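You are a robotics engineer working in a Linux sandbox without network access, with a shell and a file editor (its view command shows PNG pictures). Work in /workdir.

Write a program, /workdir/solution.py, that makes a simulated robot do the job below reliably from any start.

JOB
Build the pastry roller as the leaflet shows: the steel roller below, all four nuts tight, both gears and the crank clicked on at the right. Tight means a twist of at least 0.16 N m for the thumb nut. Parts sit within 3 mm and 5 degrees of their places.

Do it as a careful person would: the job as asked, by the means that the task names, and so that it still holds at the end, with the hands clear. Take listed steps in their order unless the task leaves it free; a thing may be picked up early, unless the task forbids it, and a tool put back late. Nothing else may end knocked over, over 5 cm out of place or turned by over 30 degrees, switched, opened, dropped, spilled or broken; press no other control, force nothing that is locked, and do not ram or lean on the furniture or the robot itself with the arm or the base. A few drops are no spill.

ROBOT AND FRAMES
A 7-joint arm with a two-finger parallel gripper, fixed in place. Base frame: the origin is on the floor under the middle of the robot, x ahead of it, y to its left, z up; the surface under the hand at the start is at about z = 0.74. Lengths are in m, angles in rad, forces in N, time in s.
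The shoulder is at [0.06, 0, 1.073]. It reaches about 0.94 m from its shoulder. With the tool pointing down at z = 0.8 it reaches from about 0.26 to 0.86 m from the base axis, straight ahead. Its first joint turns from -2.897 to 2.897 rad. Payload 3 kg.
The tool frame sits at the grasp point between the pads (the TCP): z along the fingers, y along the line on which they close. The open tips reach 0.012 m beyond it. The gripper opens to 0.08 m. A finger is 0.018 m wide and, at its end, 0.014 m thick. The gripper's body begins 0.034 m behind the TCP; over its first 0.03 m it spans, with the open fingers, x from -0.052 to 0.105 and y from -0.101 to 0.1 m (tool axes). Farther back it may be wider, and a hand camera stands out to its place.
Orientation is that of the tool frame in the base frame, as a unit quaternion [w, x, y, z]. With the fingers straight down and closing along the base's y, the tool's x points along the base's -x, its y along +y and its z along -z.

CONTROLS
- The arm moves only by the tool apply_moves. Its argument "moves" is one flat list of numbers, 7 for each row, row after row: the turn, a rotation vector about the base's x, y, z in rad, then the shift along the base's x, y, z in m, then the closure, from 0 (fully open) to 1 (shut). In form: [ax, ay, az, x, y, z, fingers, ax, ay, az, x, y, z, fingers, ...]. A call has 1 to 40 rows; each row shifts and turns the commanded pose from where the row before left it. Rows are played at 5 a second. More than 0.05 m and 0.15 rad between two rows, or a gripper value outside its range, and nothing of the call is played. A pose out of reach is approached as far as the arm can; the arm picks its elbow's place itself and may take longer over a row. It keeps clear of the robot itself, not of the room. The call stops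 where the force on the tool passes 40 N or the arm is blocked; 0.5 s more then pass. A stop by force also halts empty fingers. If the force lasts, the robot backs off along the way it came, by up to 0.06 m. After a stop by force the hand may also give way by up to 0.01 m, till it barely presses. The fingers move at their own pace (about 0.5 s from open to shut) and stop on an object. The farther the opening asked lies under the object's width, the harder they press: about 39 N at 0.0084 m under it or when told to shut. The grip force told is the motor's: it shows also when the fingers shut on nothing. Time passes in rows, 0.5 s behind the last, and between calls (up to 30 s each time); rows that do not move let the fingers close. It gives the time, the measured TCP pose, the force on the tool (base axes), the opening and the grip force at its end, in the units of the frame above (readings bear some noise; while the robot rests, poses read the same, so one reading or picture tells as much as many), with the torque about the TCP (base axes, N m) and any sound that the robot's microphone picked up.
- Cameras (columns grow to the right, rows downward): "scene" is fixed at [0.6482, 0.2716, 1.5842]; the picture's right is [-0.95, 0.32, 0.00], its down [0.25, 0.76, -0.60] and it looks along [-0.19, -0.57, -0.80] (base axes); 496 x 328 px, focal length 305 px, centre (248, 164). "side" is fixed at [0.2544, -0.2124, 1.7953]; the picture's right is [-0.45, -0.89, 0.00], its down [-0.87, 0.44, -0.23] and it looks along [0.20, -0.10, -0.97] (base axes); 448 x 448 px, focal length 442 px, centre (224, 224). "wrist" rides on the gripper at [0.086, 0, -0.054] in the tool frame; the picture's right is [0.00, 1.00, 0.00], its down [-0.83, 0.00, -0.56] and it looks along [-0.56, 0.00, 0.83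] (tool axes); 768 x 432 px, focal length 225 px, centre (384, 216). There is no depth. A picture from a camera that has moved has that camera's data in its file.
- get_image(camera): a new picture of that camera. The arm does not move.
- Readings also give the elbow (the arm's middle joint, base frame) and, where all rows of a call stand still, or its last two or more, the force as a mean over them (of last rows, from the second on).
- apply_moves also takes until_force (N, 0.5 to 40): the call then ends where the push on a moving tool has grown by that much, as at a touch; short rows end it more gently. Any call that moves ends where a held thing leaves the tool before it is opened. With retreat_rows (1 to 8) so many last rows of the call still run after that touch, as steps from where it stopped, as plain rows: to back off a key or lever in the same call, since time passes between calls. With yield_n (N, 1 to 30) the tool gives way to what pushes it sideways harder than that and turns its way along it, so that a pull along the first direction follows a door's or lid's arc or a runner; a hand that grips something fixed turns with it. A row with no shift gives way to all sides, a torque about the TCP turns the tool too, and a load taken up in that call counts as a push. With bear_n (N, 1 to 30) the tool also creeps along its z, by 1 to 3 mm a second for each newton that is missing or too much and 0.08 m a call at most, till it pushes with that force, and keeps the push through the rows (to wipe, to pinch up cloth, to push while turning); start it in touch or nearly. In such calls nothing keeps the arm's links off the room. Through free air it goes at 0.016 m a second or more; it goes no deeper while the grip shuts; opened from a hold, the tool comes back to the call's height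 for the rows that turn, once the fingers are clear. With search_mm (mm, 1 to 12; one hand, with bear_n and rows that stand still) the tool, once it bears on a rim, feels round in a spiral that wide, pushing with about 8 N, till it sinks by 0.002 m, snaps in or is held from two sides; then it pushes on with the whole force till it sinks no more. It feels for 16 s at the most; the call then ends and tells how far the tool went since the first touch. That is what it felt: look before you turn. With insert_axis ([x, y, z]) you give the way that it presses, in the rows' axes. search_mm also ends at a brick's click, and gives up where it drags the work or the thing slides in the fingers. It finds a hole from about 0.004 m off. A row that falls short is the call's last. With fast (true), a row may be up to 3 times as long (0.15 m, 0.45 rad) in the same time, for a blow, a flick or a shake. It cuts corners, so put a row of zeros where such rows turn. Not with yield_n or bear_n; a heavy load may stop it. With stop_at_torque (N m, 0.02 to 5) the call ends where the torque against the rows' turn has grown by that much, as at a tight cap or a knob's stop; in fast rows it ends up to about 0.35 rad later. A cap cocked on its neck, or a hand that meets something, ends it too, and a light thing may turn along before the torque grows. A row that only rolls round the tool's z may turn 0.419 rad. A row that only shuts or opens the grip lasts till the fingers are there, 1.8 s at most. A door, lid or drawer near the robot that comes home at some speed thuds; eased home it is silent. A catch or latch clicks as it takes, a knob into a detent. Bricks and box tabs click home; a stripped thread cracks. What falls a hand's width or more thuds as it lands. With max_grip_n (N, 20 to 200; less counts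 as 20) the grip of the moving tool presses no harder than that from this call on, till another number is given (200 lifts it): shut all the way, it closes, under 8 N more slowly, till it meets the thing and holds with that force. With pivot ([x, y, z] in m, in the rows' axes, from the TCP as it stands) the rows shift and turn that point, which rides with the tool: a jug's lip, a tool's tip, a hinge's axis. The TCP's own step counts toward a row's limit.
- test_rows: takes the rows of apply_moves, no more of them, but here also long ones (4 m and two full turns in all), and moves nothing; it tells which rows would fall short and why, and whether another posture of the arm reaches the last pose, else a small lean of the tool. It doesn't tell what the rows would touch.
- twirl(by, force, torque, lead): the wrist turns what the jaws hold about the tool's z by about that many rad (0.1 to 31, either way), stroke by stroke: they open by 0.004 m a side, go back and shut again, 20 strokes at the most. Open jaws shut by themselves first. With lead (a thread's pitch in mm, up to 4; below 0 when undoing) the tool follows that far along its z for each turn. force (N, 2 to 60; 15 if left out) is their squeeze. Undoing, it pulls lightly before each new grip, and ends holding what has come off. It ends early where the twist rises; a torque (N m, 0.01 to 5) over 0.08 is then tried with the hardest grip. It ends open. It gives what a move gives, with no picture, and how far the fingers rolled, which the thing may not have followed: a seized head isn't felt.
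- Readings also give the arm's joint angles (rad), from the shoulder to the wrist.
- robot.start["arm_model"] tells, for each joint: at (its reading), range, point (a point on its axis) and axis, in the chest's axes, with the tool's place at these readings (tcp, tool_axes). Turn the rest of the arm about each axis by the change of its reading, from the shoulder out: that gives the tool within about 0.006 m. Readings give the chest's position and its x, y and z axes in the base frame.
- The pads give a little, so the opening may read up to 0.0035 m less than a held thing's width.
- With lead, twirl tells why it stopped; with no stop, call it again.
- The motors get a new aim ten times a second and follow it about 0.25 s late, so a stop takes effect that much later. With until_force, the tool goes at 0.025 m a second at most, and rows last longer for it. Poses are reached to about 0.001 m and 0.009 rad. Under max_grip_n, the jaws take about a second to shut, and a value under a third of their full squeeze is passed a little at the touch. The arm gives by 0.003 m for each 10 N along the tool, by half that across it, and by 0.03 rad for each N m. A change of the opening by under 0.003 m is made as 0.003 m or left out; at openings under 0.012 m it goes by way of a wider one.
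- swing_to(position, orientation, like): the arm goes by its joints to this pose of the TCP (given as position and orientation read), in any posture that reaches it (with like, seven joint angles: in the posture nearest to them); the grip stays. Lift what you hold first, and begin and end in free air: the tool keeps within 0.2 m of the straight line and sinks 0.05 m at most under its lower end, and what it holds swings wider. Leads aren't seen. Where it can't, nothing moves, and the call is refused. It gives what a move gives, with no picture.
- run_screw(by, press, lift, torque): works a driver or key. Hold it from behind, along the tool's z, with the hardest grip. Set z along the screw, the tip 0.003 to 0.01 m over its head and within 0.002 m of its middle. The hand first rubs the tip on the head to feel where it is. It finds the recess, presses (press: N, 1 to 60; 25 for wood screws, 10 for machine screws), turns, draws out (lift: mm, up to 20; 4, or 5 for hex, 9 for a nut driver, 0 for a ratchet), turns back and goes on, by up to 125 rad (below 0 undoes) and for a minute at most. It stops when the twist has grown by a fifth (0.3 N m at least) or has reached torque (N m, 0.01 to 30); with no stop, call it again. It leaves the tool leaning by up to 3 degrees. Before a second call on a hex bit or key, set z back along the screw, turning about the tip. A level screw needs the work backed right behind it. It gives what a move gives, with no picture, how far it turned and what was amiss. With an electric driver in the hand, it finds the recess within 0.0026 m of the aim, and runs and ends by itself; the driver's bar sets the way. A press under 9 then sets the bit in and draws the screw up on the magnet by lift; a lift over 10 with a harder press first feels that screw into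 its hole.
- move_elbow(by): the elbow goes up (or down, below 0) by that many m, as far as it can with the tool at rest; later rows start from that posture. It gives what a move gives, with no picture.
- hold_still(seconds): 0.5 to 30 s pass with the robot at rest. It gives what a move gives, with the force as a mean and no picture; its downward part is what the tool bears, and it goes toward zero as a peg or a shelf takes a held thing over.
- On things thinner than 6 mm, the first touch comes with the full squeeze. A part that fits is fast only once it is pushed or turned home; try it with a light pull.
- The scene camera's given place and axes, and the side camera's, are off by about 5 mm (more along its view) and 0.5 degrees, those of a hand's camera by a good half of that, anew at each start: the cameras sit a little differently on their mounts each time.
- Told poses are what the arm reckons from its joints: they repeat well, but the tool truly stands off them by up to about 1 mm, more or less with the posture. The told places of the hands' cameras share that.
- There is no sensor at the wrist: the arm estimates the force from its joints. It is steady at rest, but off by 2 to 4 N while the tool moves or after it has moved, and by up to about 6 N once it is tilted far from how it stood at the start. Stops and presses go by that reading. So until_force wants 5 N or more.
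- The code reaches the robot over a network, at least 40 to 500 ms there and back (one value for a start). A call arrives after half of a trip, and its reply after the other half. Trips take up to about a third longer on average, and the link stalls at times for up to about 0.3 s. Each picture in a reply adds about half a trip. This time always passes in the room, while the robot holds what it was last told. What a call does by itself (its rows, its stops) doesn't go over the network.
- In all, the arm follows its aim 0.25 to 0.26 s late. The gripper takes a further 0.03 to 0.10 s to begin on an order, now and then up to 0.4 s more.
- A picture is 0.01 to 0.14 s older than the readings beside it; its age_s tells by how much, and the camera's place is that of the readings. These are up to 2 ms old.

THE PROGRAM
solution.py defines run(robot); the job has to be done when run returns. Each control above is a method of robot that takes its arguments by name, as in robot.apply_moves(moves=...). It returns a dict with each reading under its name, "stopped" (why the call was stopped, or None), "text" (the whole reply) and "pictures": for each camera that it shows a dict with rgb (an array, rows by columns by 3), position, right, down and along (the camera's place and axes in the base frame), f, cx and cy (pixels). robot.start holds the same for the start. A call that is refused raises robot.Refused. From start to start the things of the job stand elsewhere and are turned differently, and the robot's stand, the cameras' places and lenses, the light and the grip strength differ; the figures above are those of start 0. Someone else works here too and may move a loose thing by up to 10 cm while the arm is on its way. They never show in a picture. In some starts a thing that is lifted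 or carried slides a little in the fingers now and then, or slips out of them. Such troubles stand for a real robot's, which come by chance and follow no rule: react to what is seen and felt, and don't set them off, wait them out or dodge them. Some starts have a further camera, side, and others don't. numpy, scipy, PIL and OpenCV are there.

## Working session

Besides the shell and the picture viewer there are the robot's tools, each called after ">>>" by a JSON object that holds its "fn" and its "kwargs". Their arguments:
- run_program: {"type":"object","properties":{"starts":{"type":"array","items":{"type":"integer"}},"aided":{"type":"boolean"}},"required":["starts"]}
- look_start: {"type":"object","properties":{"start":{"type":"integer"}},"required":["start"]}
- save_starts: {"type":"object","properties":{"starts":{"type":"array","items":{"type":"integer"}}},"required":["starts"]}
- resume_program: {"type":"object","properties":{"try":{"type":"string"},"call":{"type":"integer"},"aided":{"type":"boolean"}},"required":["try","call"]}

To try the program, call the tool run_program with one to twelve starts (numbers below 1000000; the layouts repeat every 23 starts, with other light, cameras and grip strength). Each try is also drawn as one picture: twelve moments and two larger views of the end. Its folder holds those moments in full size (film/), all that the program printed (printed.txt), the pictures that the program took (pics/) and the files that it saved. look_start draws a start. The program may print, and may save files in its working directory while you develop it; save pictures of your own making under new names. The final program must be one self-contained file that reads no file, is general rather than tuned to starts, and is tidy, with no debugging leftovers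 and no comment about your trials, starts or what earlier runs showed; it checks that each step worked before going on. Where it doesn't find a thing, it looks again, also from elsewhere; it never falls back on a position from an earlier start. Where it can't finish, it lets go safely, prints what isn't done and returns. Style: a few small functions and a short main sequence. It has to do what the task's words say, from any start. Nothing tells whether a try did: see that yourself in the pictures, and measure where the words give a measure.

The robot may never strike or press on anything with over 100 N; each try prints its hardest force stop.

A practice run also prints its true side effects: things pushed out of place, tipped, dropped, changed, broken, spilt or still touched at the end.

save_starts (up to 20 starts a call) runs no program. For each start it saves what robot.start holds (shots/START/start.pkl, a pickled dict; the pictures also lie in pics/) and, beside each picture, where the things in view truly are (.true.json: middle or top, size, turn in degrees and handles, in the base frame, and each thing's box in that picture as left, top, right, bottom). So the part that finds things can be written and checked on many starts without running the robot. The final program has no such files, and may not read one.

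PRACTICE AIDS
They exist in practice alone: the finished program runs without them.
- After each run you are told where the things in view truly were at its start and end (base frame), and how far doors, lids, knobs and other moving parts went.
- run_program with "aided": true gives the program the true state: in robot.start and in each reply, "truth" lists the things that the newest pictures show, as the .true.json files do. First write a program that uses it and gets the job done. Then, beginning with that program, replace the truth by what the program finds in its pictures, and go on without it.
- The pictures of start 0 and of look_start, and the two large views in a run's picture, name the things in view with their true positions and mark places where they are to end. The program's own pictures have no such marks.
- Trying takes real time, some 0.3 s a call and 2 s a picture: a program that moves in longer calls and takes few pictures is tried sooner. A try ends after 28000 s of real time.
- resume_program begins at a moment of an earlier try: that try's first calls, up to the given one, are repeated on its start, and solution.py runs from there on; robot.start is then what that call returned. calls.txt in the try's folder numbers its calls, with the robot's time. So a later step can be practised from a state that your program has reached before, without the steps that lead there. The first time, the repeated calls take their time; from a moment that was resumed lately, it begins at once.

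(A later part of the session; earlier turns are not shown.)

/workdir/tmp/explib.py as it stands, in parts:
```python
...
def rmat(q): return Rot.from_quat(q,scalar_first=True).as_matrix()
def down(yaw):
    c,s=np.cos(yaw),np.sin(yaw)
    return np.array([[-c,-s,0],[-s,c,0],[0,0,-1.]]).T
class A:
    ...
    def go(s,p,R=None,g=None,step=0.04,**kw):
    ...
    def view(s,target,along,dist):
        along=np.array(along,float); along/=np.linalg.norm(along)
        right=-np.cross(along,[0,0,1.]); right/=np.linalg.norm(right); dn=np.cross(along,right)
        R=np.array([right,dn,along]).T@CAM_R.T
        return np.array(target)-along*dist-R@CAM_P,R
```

View /workdir/tmp/a.png

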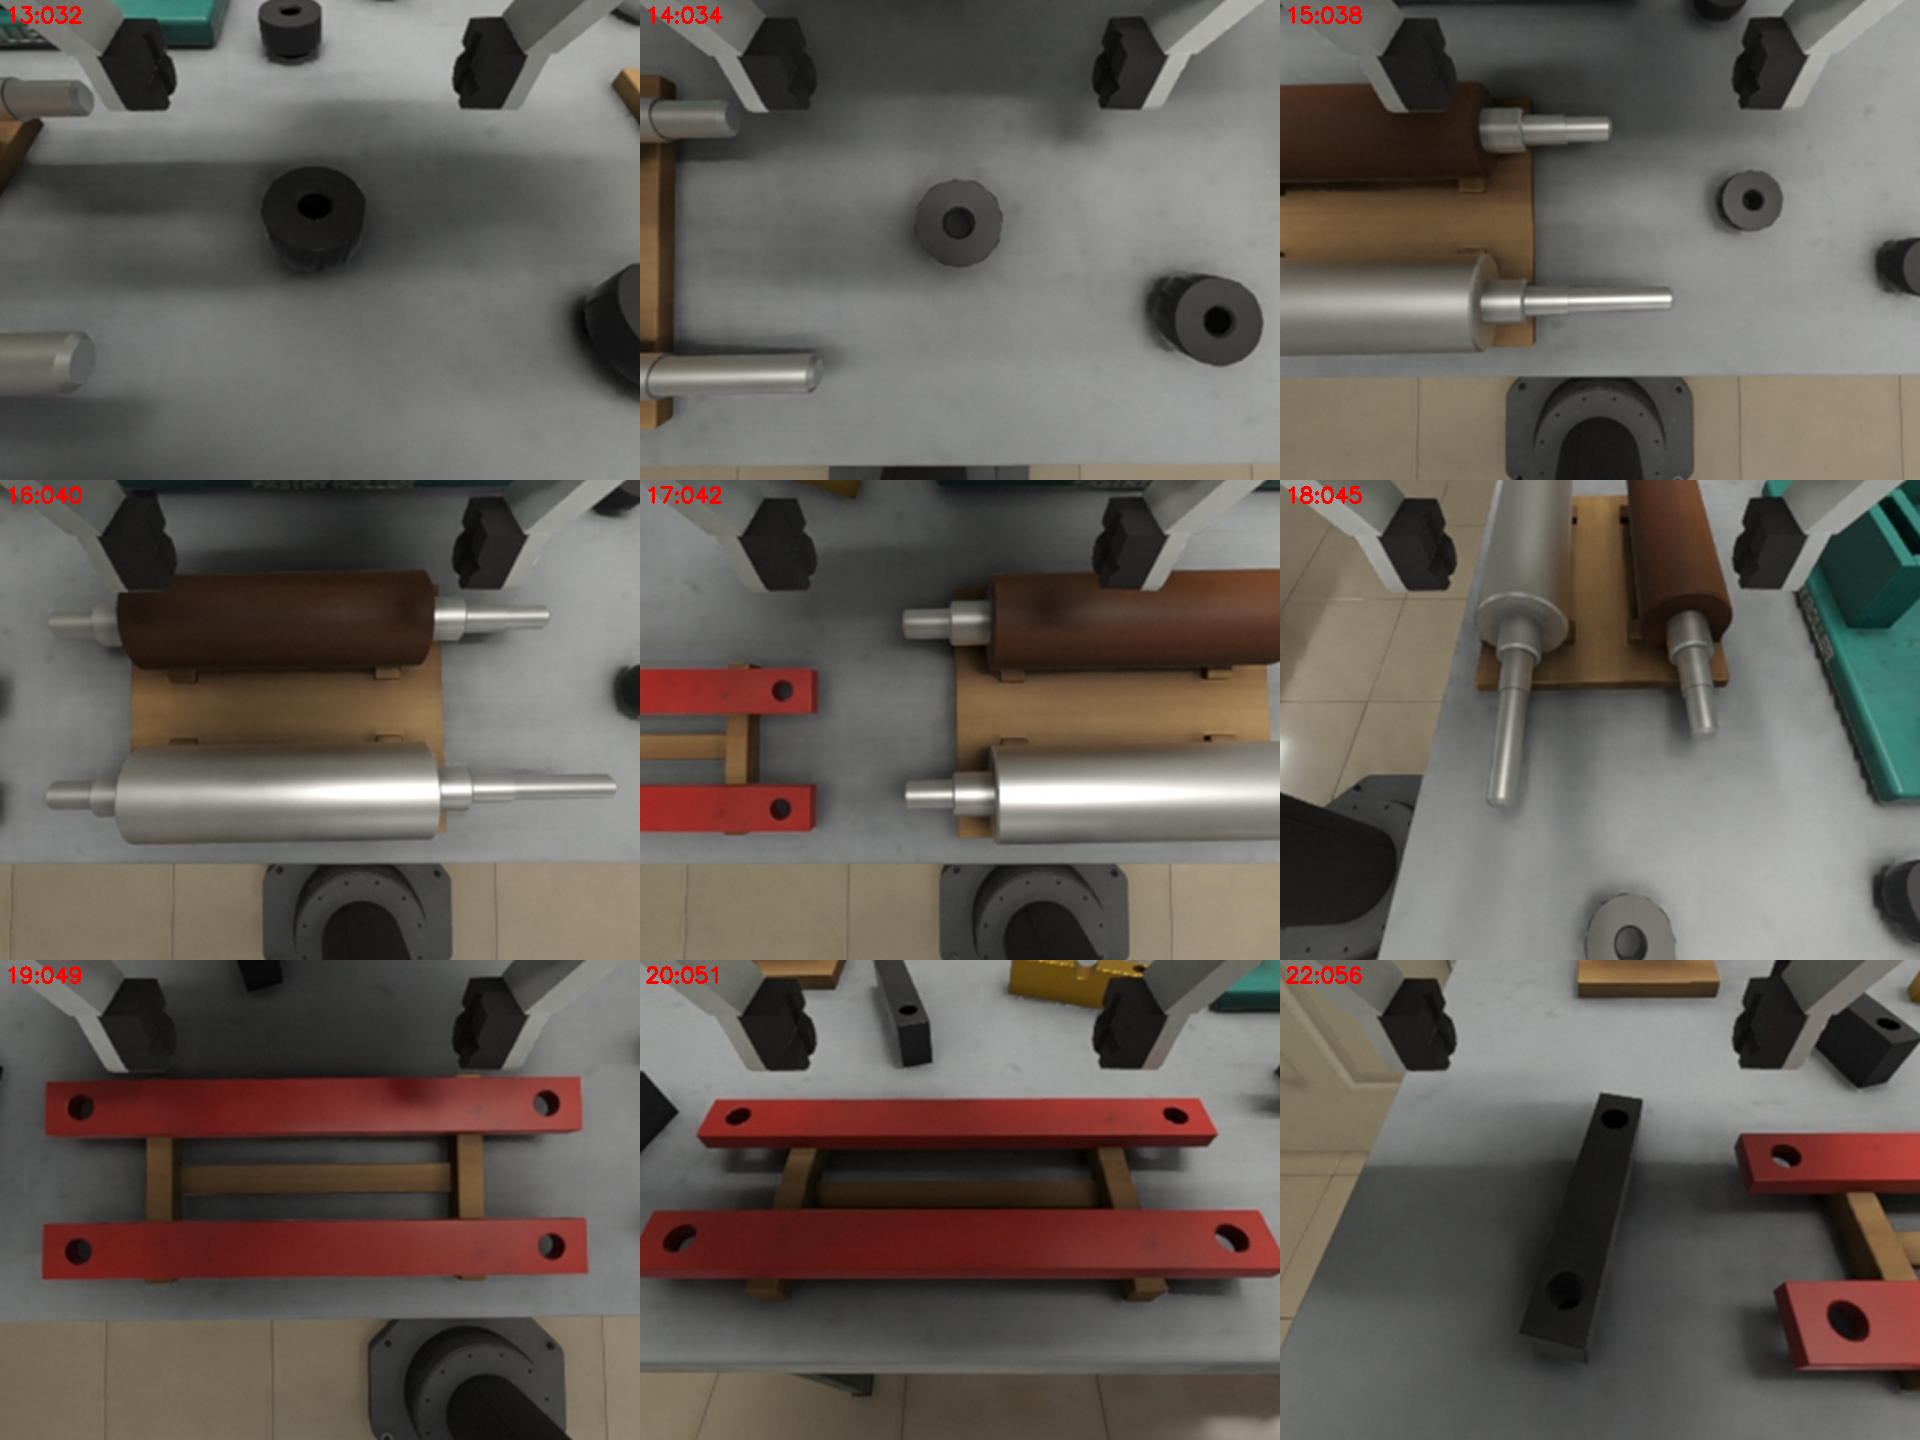

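View /workdir/tmp/b.png

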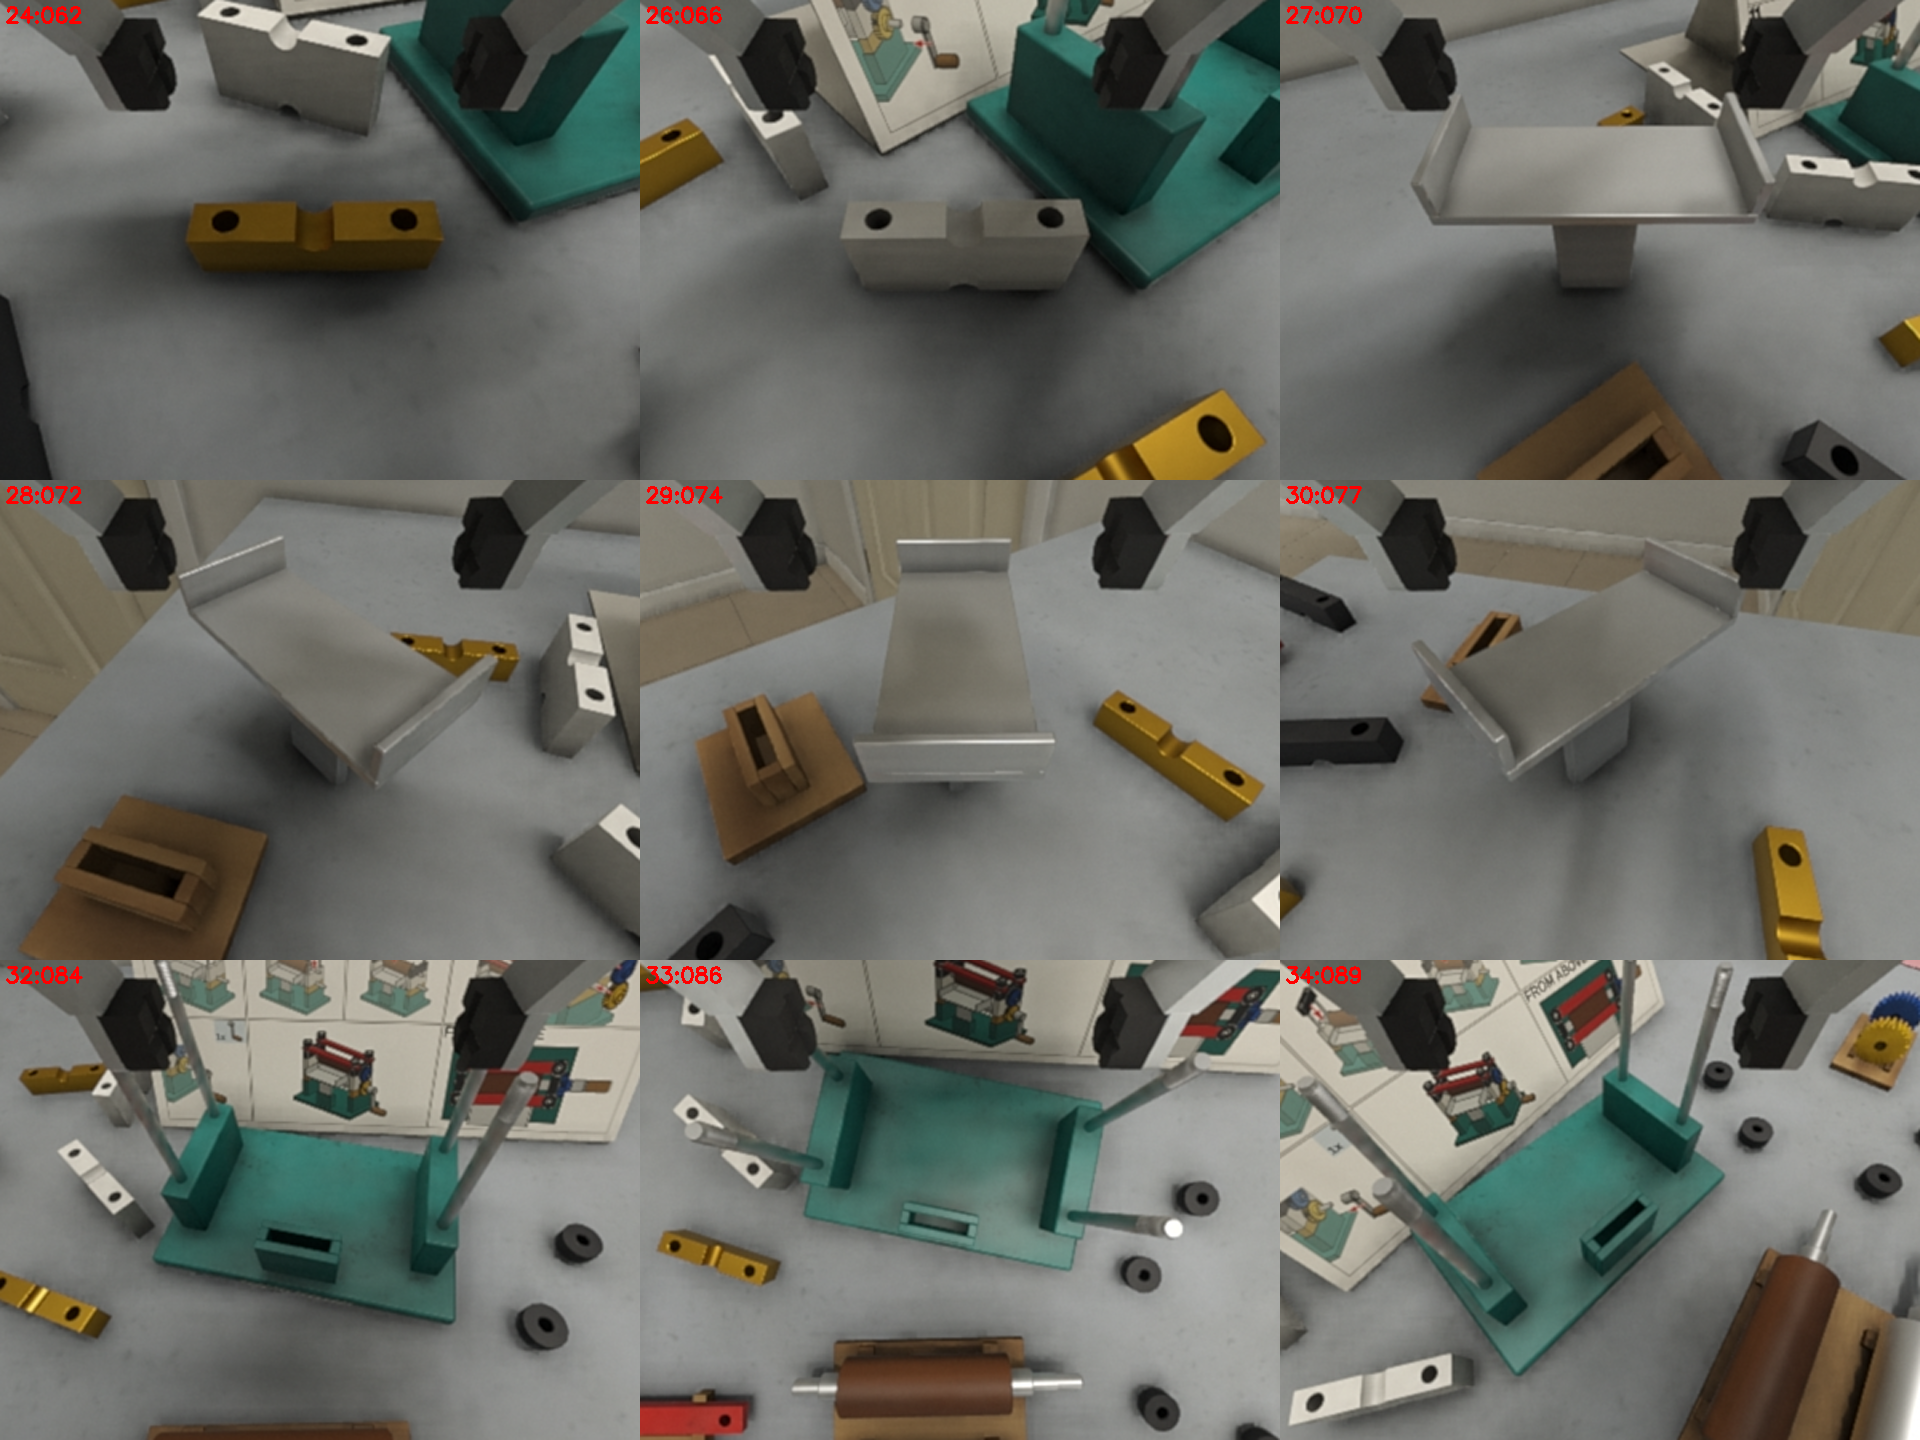

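```bash
cd /workdir; cat runs/005_start0/pics/004_wrist.json; echo; ls runs/005_start0/film | head -20; cat > tmp/ba.py <<'E'
import cv2,glob,json,numpy as np
from scipy.optimize import least_squares
from scipy.spatial.transform import Rotation as Rot
fs=sorted(glob.glob('runs/005_start0/pics/*wrist.png'))[1:]
C=[];K=[];D=[]
sift=cv2.SIFT_create(3000)
for f in fs:
    j=json.load(open(f[:-3]+'json')); R=np.array([j['right'],j['down'],j['along']]).T
    U,_,V=np.linalg.svd(R); C.append((np.array(j['position']),U@V))
    im=cv2.resize(cv2.imread(f,0),None,fx=2,fy=2,interpolation=cv2.INTER_CUBIC)
    m=np.zeros_like(im); m[:570]=255
    k,d=sift.detectAndCompute(im,m); K.append((np.array([q.pt for q in k])-0.25+0.5)/2); D.append(d)
M=[]
for a in range(len(fs)):
  for b in range(a+1,len(fs)):
    for m,n in cv2.BFMatcher().knnMatch(D[a],D[b],k=2):
        if m.distance<0.6*n.distance: M.append((a,b,*K[a][m.queryIdx],*K[b][m.trainIdx]))
M=np.array(M); print(len(M))
P=np.array([c[0] for c in C]); RR=np.array([c[1] for c in C]); ia=M[:,0].astype(int); ib=M[:,1].astype(int)
def res(x,free):
    x=x*free
    R=RR@Rot.from_rotvec(x[3:6]).as_matrix(); p=P+RR@x[:3]; f=225.4+x[6]*100
    def d(i,uv):
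        n=(uv-[384+x[8]*100,216+x[9]*100])/f; n=n*(1+x[7]*(n**2).sum(1,keepdims=True))
        v=np.einsum('nij,nj->ni',R[i],np.c_[n,np.ones(len(n))]); return v/np.linalg.norm(v,axis=1,keepdims=True)
    da,db=d(ia,M[:,2:4]),d(ib,M[:,4:6]); t=p[ib]-p[ia]; t/=np.linalg.norm(t,axis=1,keepdims=True)
    n=np.cross(t,da); n/=np.linalg.norm(n,axis=1,keepdims=True)
    return (n*db).sum(1)*225
for free in ([0]*10,[1]*6+[0]*4,[1]*8+[0]*2,[1]*10):
    free=np.array(free); r=least_squares(res,np.zeros(10),args=(free,),loss='cauchy',f_scale=0.3,x_scale=0.001)
    print(np.round(r.x*1000,2),np.median(abs(r.fun)))
E
python3 tmp/ba.py
```

```text
{"position": [0.4898, -0.4692, 1.0962], "right": [0.7206, 0.6934, 0.0037], "down": [0.441, -0.4623, 0.7693], "along": [0.5351, -0.5528, -0.6389], "f": 225.4, "cx": 384.0, "cy": 216.0, "age_s": 0.043}
00_0s.png
01_0s.png
02_7s.png
03_7s.png
04_7s.png
05_14s.png
06_14s.png
07_20s.png
08_20s.png
09_20s.png
10_23s.png
11_23s.png
11059
[0. 0. 0. 0. 0. 0. 0. 0. 0. 0.] 0.9208203696047801
[-17.06 -40.55  11.14  -9.26  -2.48   5.03   0.     0.     0.     0.  ] 0.318019856054548
[-15.3  -33.54  12.02  -9.72  -2.53   4.95  -6.65   0.64   0.     0.  ] 0.314880887640271
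[-20.28 -34.45  14.19  -8.44  -2.14   5.09  -8.78   0.56   4.68  -5.96] 0.3084894386368636
```

View /workdir/runs/006_start0/film.png

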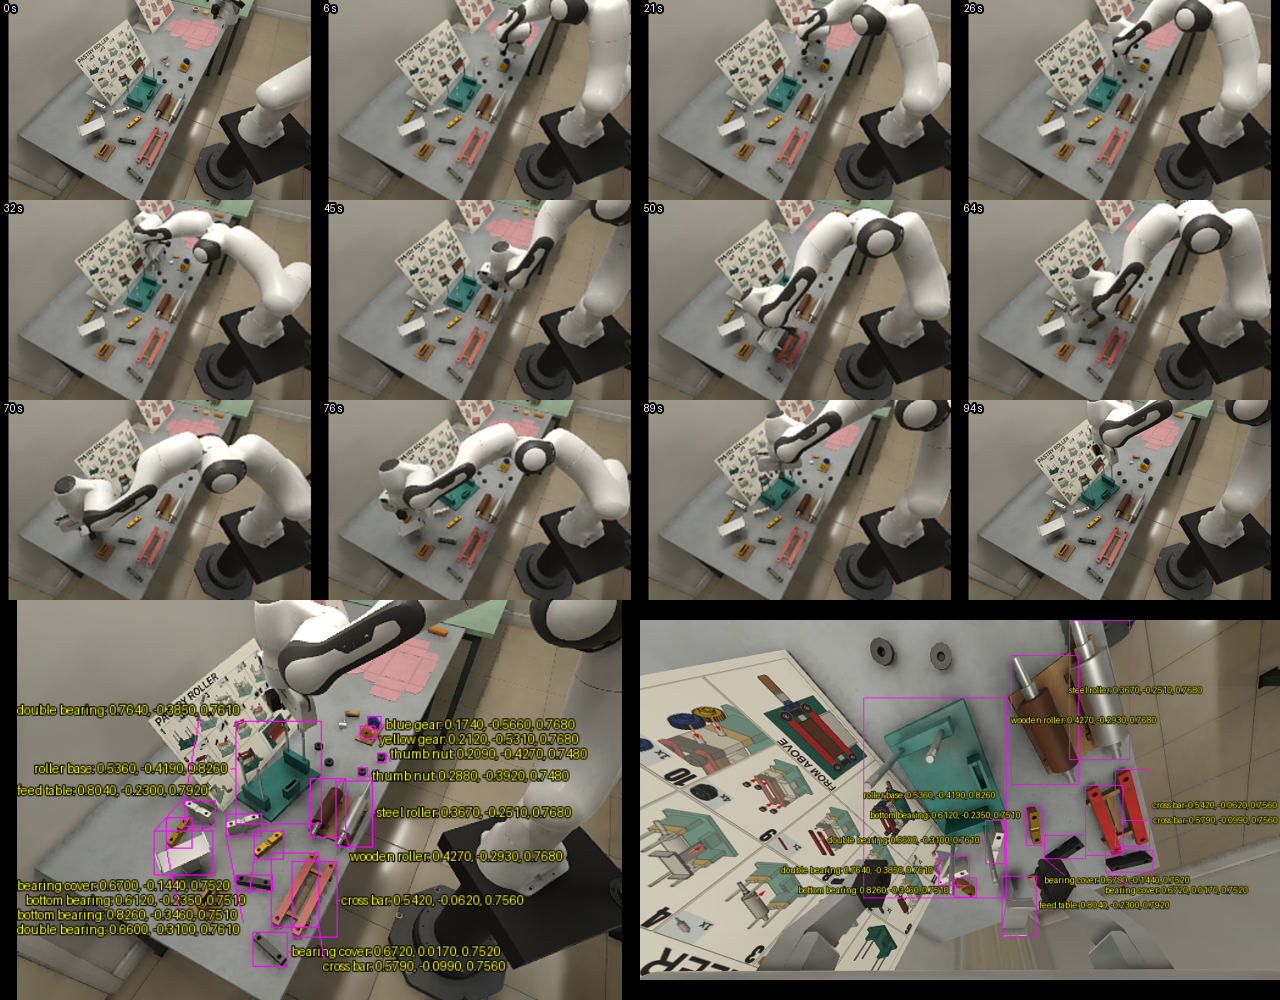

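```bash
cd /workdir; cat tmp/explib.py > solution.py; cat >> solution.py <<'E'
import os,time
def run(robot):
    a=A(robot)
    print(os.getcwd(), os.path.exists('/workdir/tmp/explib.py'), os.cpu_count())
    log=[]
    def snap(cam='wrist'):
        r=robot.hold_still(seconds=0.5); p=robot.get_image(camera=cam)['pictures'][cam]
        log.append((cam,{k:v for k,v in r.items() if k not in('pictures',)},p)); return r
    def look(t,yaw,pitch,d,zmin=0.80):
        y,pt=np.radians([yaw,pitch])
        p,R=a.view(t,[np.cos(y)*np.cos(pt),np.sin(y)*np.cos(pt),-np.sin(pt)],d)
        if p[2]<zmin: p[2]=zmin
        a.go(p,R); r=snap(); print('   then',r['position'],r['orientation'],a.last['orientation'])
    a.go([0.45,-0.33,1.0],down(np.radians(-45)))
    print(a.last['text'], a.last['pictures'].keys())
    for d in ([0,0,0],[0.0002,0,0],[0.0002,0,0],[0.0005,0,0],[0.001,0,0],[-0.0005,0,0],[-0.0005,0,0],[-0.001,0,0],[0,0.0005,0],[0,0.0005,0],[0,-0.0005,0],[0,0,0.0005],[0,0,-0.0005],[0.01,0,0],[0,0,0],[0,0.01,0],[0,0,0]):
        r=robot.apply_moves(moves=[0,0,0]+d+[0]); print(d,r['t'],r['position'],r['orientation'],r['force'])
    for d in ([0,0,0.004],[0,0,0.004],[0,0,-0.004],[0.004,0,0],[0.004,0,0],[-0.004,0,0]):
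        r=robot.apply_moves(moves=d+[0,0,0,0]); print(d,r['t'],r['position'],r['orientation'],r['force'])
    a.p=np.array(r['position']); a.R=rmat(r['orientation'])
    B=[0.518,-0.405,0.80]
    for yaw,pt,d in ((-45,56,0.23),(-45,80,0.26),(-90,60,0.24),(-135,60,0.24),(-180,70,0.24),(-135,80,0.24),(-45,40,0.28),(0,60,0.24),(45,60,0.24),(45,80,0.24),(80,65,0.24)): look(B,yaw,pt,d,0.95)
    a.go([0.45,-0.33,1.0],down(np.radians(-45)))
    for g in (0.25,0.5,0.8,1.0,0):
        a.go(a.p,g=g); snap()
    # hand portraits
    c=robot.start['pictures']['scene']
    p=c['position']+0.55*c['along']; print(p)
    z=-c['down']*-1; 
    for yaw in (0,-45,-90,-135):
        a.go([0.52,-0.02,1.12],down(np.radians(yaw+70))); snap('scene'); snap('side')
    R=np.array([np.cross(c['right'],c['down']),c['right'],c['down']]).T
    R=np.array([-c['along'],c['right'],np.cross(-c['along'],c['right'])]).T
    if R[2,2]>0: R=R@np.diag([1,-1,-1])
    print(R,np.linalg.det(R))
    a.go([0.52,-0.02,1.12],down(np.radians(-30)))
    a.go([0.55,0.05,1.12],R@np.diag([-1,-1,1])); snap('scene'); snap('side')
    a.go([0.55,0.05,1.12],R@Rot.from_rotvec([0,0,-np.pi/2]).as_matrix()); snap('scene'); snap('side')
    pickle.dump(log,open('log.pkl','wb'))
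E
```

```text
(no output)
```

>>> {"fn": "run_program", "kwargs": {"starts": [0]}}

```text
start 0: the program ran to its end; ended at 103 s after 104 calls; force stops 0; side effects: none; picture: runs/007_start0/film.png
truly, at the start (base frame, m): roller base middle [0.518, -0.405, 0.826], turned -135.0 degrees; bottom bearing middle [0.612, -0.235, 0.751], turned -64.0 degrees; bottom bearing middle [0.826, -0.346, 0.751], turned 141.0 degrees; double bearing middle [0.66, -0.31, 0.761], turned -87.0 degrees; double bearing middle [0.764, -0.385, 0.761], turned -140.0 degrees; bearing cover middle [0.67, -0.144, 0.752], turned -119.0 degrees; bearing cover middle [0.672, 0.017, 0.752], turned -148.0 degrees; steel roller middle [0.367, -0.251, 0.768], turned 136.0 degrees; wooden roller middle [0.427, -0.293, 0.768], turned 136.0 degrees; feed table middle [0.804, -0.23, 0.792], turned 11.0 degrees; cross bar middle [0.542, -0.062, 0.756], turned -135.0 degrees; cross bar middle [0.579, -0.099, 0.756], turned -135.0 degrees; yellow gear middle [0.212, -0.531, 0.768], turned 133.0 degrees; blue gear middle [0.174, -0.566, 0.768], turned 133.0 degrees; thumb nut middle [0.288, -0.392, 0.748], turned 125.0 degrees; thumb nut middle [0.209, -0.427, 0.748], turned -31.0 degrees
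truly, at the end (base frame, m): roller base middle [0.518, -0.405, 0.826], turned -135.0 degrees; bottom bearing middle [0.612, -0.235, 0.751], turned -64.0 degrees; bottom bearing middle [0.826, -0.346, 0.751], turned 141.0 degrees; double bearing middle [0.66, -0.31, 0.761], turned -87.0 degrees; double bearing middle [0.764, -0.385, 0.761], turned -140.0 degrees; bearing cover middle [0.67, -0.144, 0.752], turned -119.0 degrees; bearing cover middle [0.672, 0.017, 0.752], turned -148.0 degrees; steel roller middle [0.367, -0.251, 0.768], turned 136.0 degrees; wooden roller middle [0.427, -0.293, 0.768], turned 136.0 degrees; feed table middle [0.804, -0.23, 0.792], turned 11.0 degrees; cross bar middle [0.542, -0.062, 0.756], turned -135.0 degrees; cross bar middle [0.579, -0.099, 0.756], turned -135.0 degrees; yellow gear middle [0.212, -0.531, 0.768], turned 133.0 degrees; blue gear middle [0.174, -0.566, 0.768], turned 133.0 degrees; thumb nut middle [0.288, -0.392, 0.748], turned 125.0 degrees; thumb nut middle [0.209, -0.427, 0.748], turned -31.0 degrees
 0.323, -0.134, 1.967, -0.038, 0.85, -1.529]
   then [0.491, -0.4311, 0.9498] [-0.033, -0.379, 0.925, -0.014] [-0.032, -0.382, 0.924, -0.015]
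go [ 0.5284 -0.3946  0.9519] -> [0.5279, -0.3942, 0.9513] None [1.5, -1.1, 2.2] 0.08 [-0.419, 0.38, -0.199, 1.89, -0.408, 1.002, -1.141]
   then [0.5277, -0.3942, 0.9513] [-0.194, -0.372, 0.904, -0.079] [-0.194, -0.371, 0.905, -0.079]
go [ 0.5136 -0.4298  0.9505] -> [0.5141, -0.4308, 0.9504] None [1.2, 1.1, 1.8] 0.08 [-0.674, 0.328, -0.065, 1.981, -0.171, 0.747, -2.012]
   then [0.514, -0.4307, 0.95] [-0.062, -0.641, 0.763, -0.055] [-0.062, -0.642, 0.762, -0.055]
go [ 0.45 -0.33  1.  ] -> [0.4499, -0.3291, 1.0] None [0.7, -0.1, 0.9] 0.08 [-0.49, -0.026, -0.209, 2.297, -0.007, 0.866, 0.096]
go [ 0.4499 -0.3291  1.    ] -> [0.4499, -0.3292, 1.0001] None [0.7, -0.1, 1.0] 0.06 [-0.49, -0.026, -0.209, 2.295, -0.007, 0.867, 0.093]
go [ 0.4499 -0.3292  1.0001] -> [0.4499, -0.3292, 1.0001] None [0.7, -0.2, 1.1] 0.04 [-0.49, -0.026, -0.209, 2.295, -0.007, 0.867, 0.093]
go [ 0.4499 -0.3292  1.0001] -> [0.4499, -0.3292, 1.0001] None [0.7, -0.2, 1.1] 0.016 [-0.49, -0.026, -0.209, 2.295, -0.007, 0.867, 0.093]
go [ 0.4499 -0.3292  1.0001] -> [0.4499, -0.3292, 1.0001] None [0.7, -0.2, 1.1] 0.0 [-0.49, -0.026, -0.209, 2.295, -0.007, 0.867, 0.093]
go [ 0.4499 -0.3292  1.0001] -> [0.4499, -0.3292, 1.0001] None [0.7, -0.2, 1.2] 0.08 [-0.49, -0.026, -0.209, 2.295, -0.007, 0.867, 0.093]
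[ 0.5437   -0.041515  1.144255]
go [ 0.52 -0.02  1.12] -> [0.5203, -0.0204, 1.1201] None [0.4, 0.1, 1.5] 0.08 [-0.024, -0.297, -0.019, 2.264, -0.003, 1.173, -1.265]
go [ 0.52 -0.02  1.12] -> [0.5202, -0.0193, 1.1199] None [0.9, 0.5, 2.0] 0.08 [-0.168, -0.297, 0.113, 2.26, 0.037, 1.18, -0.501]
go [ 0.52 -0.02  1.12] -> [0.5203, -0.0204, 1.1205] None [-0.4, 0.1, 1.6] 0.08 [-0.255, -0.305, 0.194, 2.265, 0.061, 1.171, 0.251]
go [ 0.52 -0.02  1.12] -> [0.5202, -0.0195, 1.1199] None [0.6, 0.1, 1.8] 0.08 [-0.347, -0.311, 0.279, 2.265, 0.086, 1.175, 1.018]
[[ 0.19        0.9486      0.25316835]
 [ 0.5693     -0.3165      0.75878514]
 [ 0.7999      0.         -0.60017298]] 1.000056708048623
go [ 0.52 -0.02  1.12] -> [0.5201, -0.0199, 1.1197] None [1.1, -0.5, 1.2] 0.08 [-0.264, -0.3, 0.201, 2.26, 0.068, 1.18, 0.424]
go [0.55 0.05 1.12] -> [0.5494, 0.0499, 1.1194] None [0.5, 0.8, 3.5] 0.08 [0.33, -0.29, -0.456, 2.388, 0.951, 1.035, -1.895]
go [0.55 0.05 1.12] -> [0.5504, 0.0494, 1.1203] None [0.9, -0.1, 3.1] 0.08 [0.204, -0.271, -0.344, 2.377, 0.976, 1.068, -0.332]
```

```bash
cd /workdir; ls runs/*/ | tail; head -c 9000 runs/$(ls runs | tail -1)/printed.txt | cut -c1-170 | head -70
```

```text
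solution.py

runs/007_start0/:
calls.txt
film
film.png
log.pkl
pics
printed.txt
solution.py
/workdir/runs/007_start0 True 2
go [ 0.45 -0.33  1.  ] -> [0.451, -0.3299, 0.9999] None [1.2, 1.4, 2.0] 0.08 [-1.206, -0.023, 0.504, 2.288, 0.014, 0.873, 0.073]
t: 2.8
position: [0.451, -0.3299, 0.9999]
orientation: [0.0, 0.383, 0.924, 0.0]
force: [1.2, 1.4, 2.0]
torque: [-0.16, 0.14, 0.05]
width: 0.08
finger_force: 0.0
joint angles: [-1.206, -0.023, 0.504, 2.288, 0.014, 0.873, 0.073]
elbow: [0.121, -0.0469, 1.3909]
joints allow a turn about the tool's z of: [1.92, -3.665]
chest position: [0.0001, 0.0001, 1.073]
chest axes: [[1.0, 0.0001, 0.0], [-0.0001, 1.0, 0.0], [0.0, 0.0, 1.0]] dict_keys([])
[0, 0, 0] 3.6 [0.4505, -0.3302, 0.9999] [0.001, 0.382, 0.924, 0.001] [1.2, 1.4, 1.9]
[0.0002, 0, 0] 4.4 [0.4505, -0.3302, 0.9999] [0.001, 0.382, 0.924, 0.001] [1.2, 1.4, 1.8]
[0.0002, 0, 0] 5.2 [0.4505, -0.3302, 0.9999] [0.0, 0.382, 0.924, 0.001] [1.1, 1.4, 1.8]
[0.0005, 0, 0] 6.0 [0.4515, -0.3304, 0.9998] [0.0, 0.382, 0.924, 0.001] [1.2, 1.1, 1.2]
[0.001, 0, 0] 6.8 [0.4523, -0.3305, 0.9999] [0.0, 0.382, 0.924, 0.001] [1.0, 1.6, 1.0]
[-0.0005, 0, 0] 7.6 [0.4523, -0.3306, 0.9999] [0.001, 0.382, 0.924, 0.001] [1.1, 1.6, 1.0]
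[-0.0005, 0, 0] 8.5 [0.4514, -0.3305, 1.0] [0.001, 0.382, 0.924, 0.001] [1.0, 1.3, 1.6]
[-0.001, 0, 0] 9.3 [0.4505, -0.3301, 0.9999] [0.001, 0.382, 0.924, 0.001] [0.7, 1.5, 1.5]
[0, 0.0005, 0] 10.1 [0.4505, -0.3301, 0.9999] [0.001, 0.382, 0.924, 0.001] [0.7, 1.5, 1.4]
[0, 0.0005, 0] 10.9 [0.4508, -0.329, 0.9997] [0.001, 0.382, 0.924, 0.001] [0.8, 1.8, 1.5]
[0, -0.0005, 0] 11.7 [0.4507, -0.3293, 0.9997] [0.001, 0.382, 0.924, 0.001] [0.9, 1.9, 1.3]
[0, 0, 0.0005] 12.5 [0.4506, -0.33, 1.0] [0.0, 0.382, 0.924, 0.001] [1.0, 1.8, 1.1]
[0, 0, -0.0005] 13.3 [0.4506, -0.33, 1.0] [0.001, 0.382, 0.924, 0.001] [1.0, 1.8, 1.1]
[0.01, 0, 0] 14.1 [0.4604, -0.3294, 1.0002] [0.0, 0.382, 0.924, 0.0] [0.4, 0.2, 1.2]
[0, 0, 0] 14.9 [0.4605, -0.3295, 0.9998] [0.001, 0.382, 0.924, 0.001] [0.0, 0.7, 0.9]
[0, 0.01, 0] 15.7 [0.46, -0.3196, 0.9998] [0.001, 0.382, 0.924, 0.001] [0.6, 0.2, 1.9]
[0, 0, 0] 16.5 [0.4601, -0.3199, 0.9998] [0.001, 0.382, 0.924, 0.001] [0.9, 0.0, 1.7]
[0, 0, 0.004] 17.3 [0.4601, -0.3199, 0.9998] [0.0, 0.382, 0.924, 0.001] [0.8, 0.0, 1.7]
[0, 0, 0.004] 18.1 [0.4601, -0.3199, 0.9998] [0.001, 0.377, 0.926, 0.0] [0.4, 0.0, 1.6]
[0, 0, -0.004] 18.9 [0.4601, -0.3199, 0.9998] [0.001, 0.382, 0.924, 0.001] [0.7, 0.0, 1.4]
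[0.004, 0, 0] 19.7 [0.4601, -0.3199, 0.9998] [0.001, 0.382, 0.924, 0.001] [0.7, -0.1, 1.5]
[0.004, 0, 0] 20.5 [0.4602, -0.3198, 0.9998] [0.0, 0.382, 0.924, 0.005] [0.7, 0.2, 1.6]
[-0.004, 0, 0] 21.3 [0.4604, -0.3196, 1.0] [0.001, 0.382, 0.924, 0.001] [1.6, 0.4, 1.4]
go [ 0.4877 -0.3747  0.95  ] -> [0.4877, -0.3747, 0.9502] None [0.3, -0.2, 0.7] 0.08 [-1.234, 0.251, 0.529, 2.114, -0.166, 0.827, 0.176]
   then [0.4877, -0.3743, 0.9495] [-0.003, 0.381, 0.924, 0.003] [-0.005, 0.381, 0.925, 0.004]
go [ 0.5259 -0.4129  0.9716] -> [0.5256, -0.4128, 0.9714] None [0.5, 1.2, 1.8] 0.08 [-1.086, 0.635, 0.469, 1.436, -0.216, 1.548, 0.197]
   then [0.5259, -0.4126, 0.971] [-0.19, 0.374, 0.904, 0.077] [-0.19, 0.374, 0.904, 0.077]
go [ 0.518  -0.3668  0.95  ] -> [0.5181, -0.3669, 0.9494] None [0.9, 0.4, 2.3] 0.08 [-1.056, 0.302, 0.386, 2.018, -0.068, 0.89, 0.932]
   then [0.5182, -0.3667, 0.9495] [-0.026, 0.705, 0.708, 0.026] [-0.026, 0.707, 0.706, 0.027]
go [ 0.545 -0.378  0.95 ] -> [0.5451, -0.3788, 0.9496] None [0.8, 1.9, 2.1] 0.08 [-0.958, 0.351, 0.297, 1.944, -0.033, 0.859, 1.705]
   then [0.5453, -0.3785, 0.9497] [-0.017, 0.923, 0.382, 0.035] [-0.018, 0.924, 0.38, 0.033]
go [ 0.5299 -0.405   0.9521] -> [0.5302, -0.4053, 0.9529] None [-1.0, 0.2, 0.8] 0.08 [-0.358, 0.307, -0.387, 2.061, 0.457, 0.651, 2.077]
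   then [0.5306, -0.4049, 0.9528] [0.004, 0.993, 0.003, 0.122] [0.003, 0.992, 0.001, 0.123]
go [ 0.5076 -0.4154  0.9519] -> [0.508, -0.4145, 0.952] None [0.4, 0.5, 1.8] 0.08 [-0.613, 0.356, -0.253, 1.929, 0.625, 0.995, 1.119]
   then [0.5074, -0.4148, 0.951] [-0.079, 0.903, 0.375, 0.195] [-0.08, 0.902, 0.377, 0.196]
go [ 0.4352 -0.3222  0.9515] -> [0.4351, -0.3224, 0.9517] None [0.4, 0.2, 1.2] 0.08 [-0.496, -0.056, -0.22, 2.581, -0.105, 0.337, 0.162]
   then [0.4345, -0.3221, 0.9513] [0.127, 0.381, 0.914, -0.054] [0.128, 0.379, 0.915, -0.055]
go [ 0.4798 -0.405   0.95  ] -> [0.4796, -0.4056, 0.9499] None [1.9, 0.4, 1.1] 0.08 [-0.548, 0.283, -0.22, 2.019, 0.019, 0.904, -0.773]
   then [0.4796, -0.4052, 0.9501] [-0.036, 0.001, 0.999, 0.003] [-0.037, 0.0, 0.999, 0.003]
go [ 0.491 -0.432  0.95 ] -> [0.4911, -0.4314, 0.9503] None [0.4, 1.1, 2.3] 0.08 [-0.644, 0.323, -0.134, 1.967, -0.038, 0.85, -1.529]
   then [0.491, -0.4311, 0.9498] [-0.033, -0.379, 0.925, -0.014] [-0.032, -0.382, 0.924, -0.015]
go [ 0.5284 -0.3946  0.9519] -> [0.5279, -0.3942, 0.9513] None [1.5, -1.1, 2.2] 0.08 [-0.419, 0.38, -0.199, 1.89, -0.408, 1.002, -1.141]
   then [0.5277, -0.3942, 0.9513] [-0.194, -0.372, 0.904, -0.079] [-0.194, -0.371, 0.905, -0.079]
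go [ 0.5136 -0.4298  0.9505] -> [0.5141, -0.4308, 0.9504] None [1.2, 1.1, 1.8] 0.08 [-0.674, 0.328, -0.065, 1.981, -0.171, 0.747, -2.012]
   then [0.514, -0.4307, 0.95] [-0.062, -0.641, 0.763, -0.055] [-0.062, -0.642, 0.762, -0.055]
go [ 0.45 -0.33  1.  ] -> [0.4499, -0.3291, 1.0] None [0.7, -0.1, 0.9] 0.08 [-0.49, -0.026, -0.209, 2.297, -0.007, 0.866, 0.096]
go [ 0.4499 -0.3291  1.    ] -> [0.4499, -0.3292, 1.0001] None [0.7, -0.1, 1.0] 0.06 [-0.49, -0.026, -0.209, 2.295, -0.007, 0.867, 0.093]
go [ 0.4499 -0.3292  1.0001] -> [0.4499, -0.3292, 1.0001] None [0.7, -0.2, 1.1] 0.04 [-0.49, -0.026, -0.209, 2.295, -0.007, 0.867, 0.093]
go [ 0.4499 -0.3292  1.0001] -> [0.4499, -0.3292, 1.0001] None [0.7, -0.2, 1.1] 0.016 [-0.49, -0.026, -0.209, 2.295, -0.007, 0.867, 0.093]
go [ 0.4499 -0.3292  1.0001] -> [0.4499, -0.3292, 1.0001] None [0.7, -0.2, 1.1] 0.0 [-0.49, -0.026, -0.209, 2.295, -0.007, 0.867, 0.093]
go [ 0.4499 -0.3292  1.0001] -> [0.4499, -0.3292, 1.0001] None [0.7, -0.2, 1.2] 0.08 [-0.49, -0.026, -0.209, 2.295, -0.007, 0.867, 0.093]
[ 0.5437   -0.041515  1.144255]
go [ 0.52 -0.02  1.12] -> [0.5203, -0.0204, 1.1201] None [0.4, 0.1, 1.5] 0.08 [-0.024, -0.297, -0.019, 2.264, -0.003, 1.173, -1.265]
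go [ 0.52 -0.02  1.12] -> [0.5202, -0.0193, 1.1199] None [0.9, 0.5, 2.0] 0.08 [-0.168, -0.297, 0.113, 2.26, 0.037, 1.18, -0.501]
go [ 0.52 -0.02  1.12] -> [0.5203, -0.0204, 1.1205] None [-0.4, 0.1, 1.6] 0.08 [-0.255, -0.305, 0.194, 2.265, 0.061, 1.171, 0.251]
go [ 0.52 -0.02  1.12] -> [0.5202, -0.0195, 1.1199] None [0.6, 0.1, 1.8] 0.08 [-0.347, -0.311, 0.279, 2.265, 0.086, 1.175, 1.018]
```

```bash
cd /workdir; python3 - <<'E'
import pickle,numpy as np,cv2
from scipy.spatial.transform import Rotation as Rot
np.set_printoptions(precision=4,suppress=True,linewidth=150)
def rel(r,p):
    R=Rot.from_quat(r['orientation'],scalar_first=True).as_matrix()
    return R.T@(p['position']-r['position']),R.T@p['along'],R.T@p['right']
for i in range(8):
    s=pickle.load(open(f'shots/{i}/start.pkl','rb')); print(i,*rel(s,s['pictures']['wrist']))
L=pickle.load(open('runs/007_start0/log.pkl','rb'))
for c,r,p in L[:8]:
    if c=='wrist': print(*rel(r,p))
ims=[]
for i in range(12):
    s=pickle.load(open(f'shots/{i}/start.pkl','rb')); ims.append(cv2.resize(s['pictures']['wrist']['rgb'][::-1,::-1][0:160,110:400],None,fx=1.6,fy=1.6))
cv2.imwrite('tmp/a.png',np.vstack([np.hstack(ims[r:r+4]) for r in (0,4,8)])[...,::-1])
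ims=[]
for c,r,p in L:
    if c=='scene':
        d=np.array(r['position'])+[0,0,0.07]-p['position']; u=int(p['cx']+p['f']*(d@p['right'])/(d@p['along'])); v=int(p['cy']+p['f']*(d@p['down'])/(d@p['along']))
        im=np.pad(p['rgb'],((150,150),(150,150),(0,0)))[v+40:v+260,u+30:u+270]; ims.append(cv2.resize(im,None,fx=2.5,fy=2.5,interpolation=cv2.INTER_CUBIC))
cv2.imwrite('tmp/b.png',np.vstack([np.hstack(ims[r:r+3]) for r in (0,3)])[...,::-1])
E
```

```text
0 [ 0.0863 -0.0001 -0.0555] [-0.5618  0.0013  0.8273] [ 0.0005  1.     -0.0011]
1 [ 0.0862 -0.0001 -0.0555] [-0.563   0.0015  0.8265] [ 0.0005  1.     -0.0014]
2 [ 0.0862  0.0003 -0.0555] [-0.5624 -0.0025  0.8269] [-0.0007  1.      0.0024]
3 [ 0.0859  0.0001 -0.0551] [-0.5612  0.0005  0.8278] [ 0.0009  1.     -0.    ]
4 [ 0.0861 -0.     -0.0553] [-0.5632 -0.0017  0.8264] [0.0003 1.     0.0023]
5 [ 0.0863 -0.0004 -0.0552] [-0.5629 -0.0015  0.8265] [-0.0022  1.      0.0004]
6 [ 0.0862  0.0003 -0.0559] [-0.5614 -0.0013  0.8275] [-0.0019  1.      0.0003]
7 [ 0.0864  0.0003 -0.0553] [-0.5626 -0.0018  0.8268] [-0.0015  1.      0.0012]
[ 0.0858 -0.0005 -0.0558] [-0.5608  0.0012  0.8279] [ 0.0018  0.9999 -0.0003]
[ 0.087  -0.0002 -0.0556] [-0.5604  0.0009  0.8282] [ 0.0009  1.     -0.0005]
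[ 0.086   0.0001 -0.0557] [-0.5597 -0.0001  0.8286] [-0.0003  1.      0.    ]
[ 0.0865  0.0002 -0.0556] [-0.5633 -0.0015  0.8263] [0.0009 1.     0.0024]
[ 0.0866  0.0002 -0.0554] [-0.5636 -0.0004  0.8261] [0.0009 1.     0.001 ]
[ 0.0863  0.0002 -0.0558] [-0.5613 -0.0023  0.8276] [-0.001   1.0001  0.0022]
[ 0.0856 -0.0002 -0.0555] [-0.5612  0.0017  0.8277] [ 0.0019  1.     -0.0008]
[ 0.0863 -0.0001 -0.0556] [-0.5616  0.0006  0.8274] [ 0.0006  1.     -0.0002]
```

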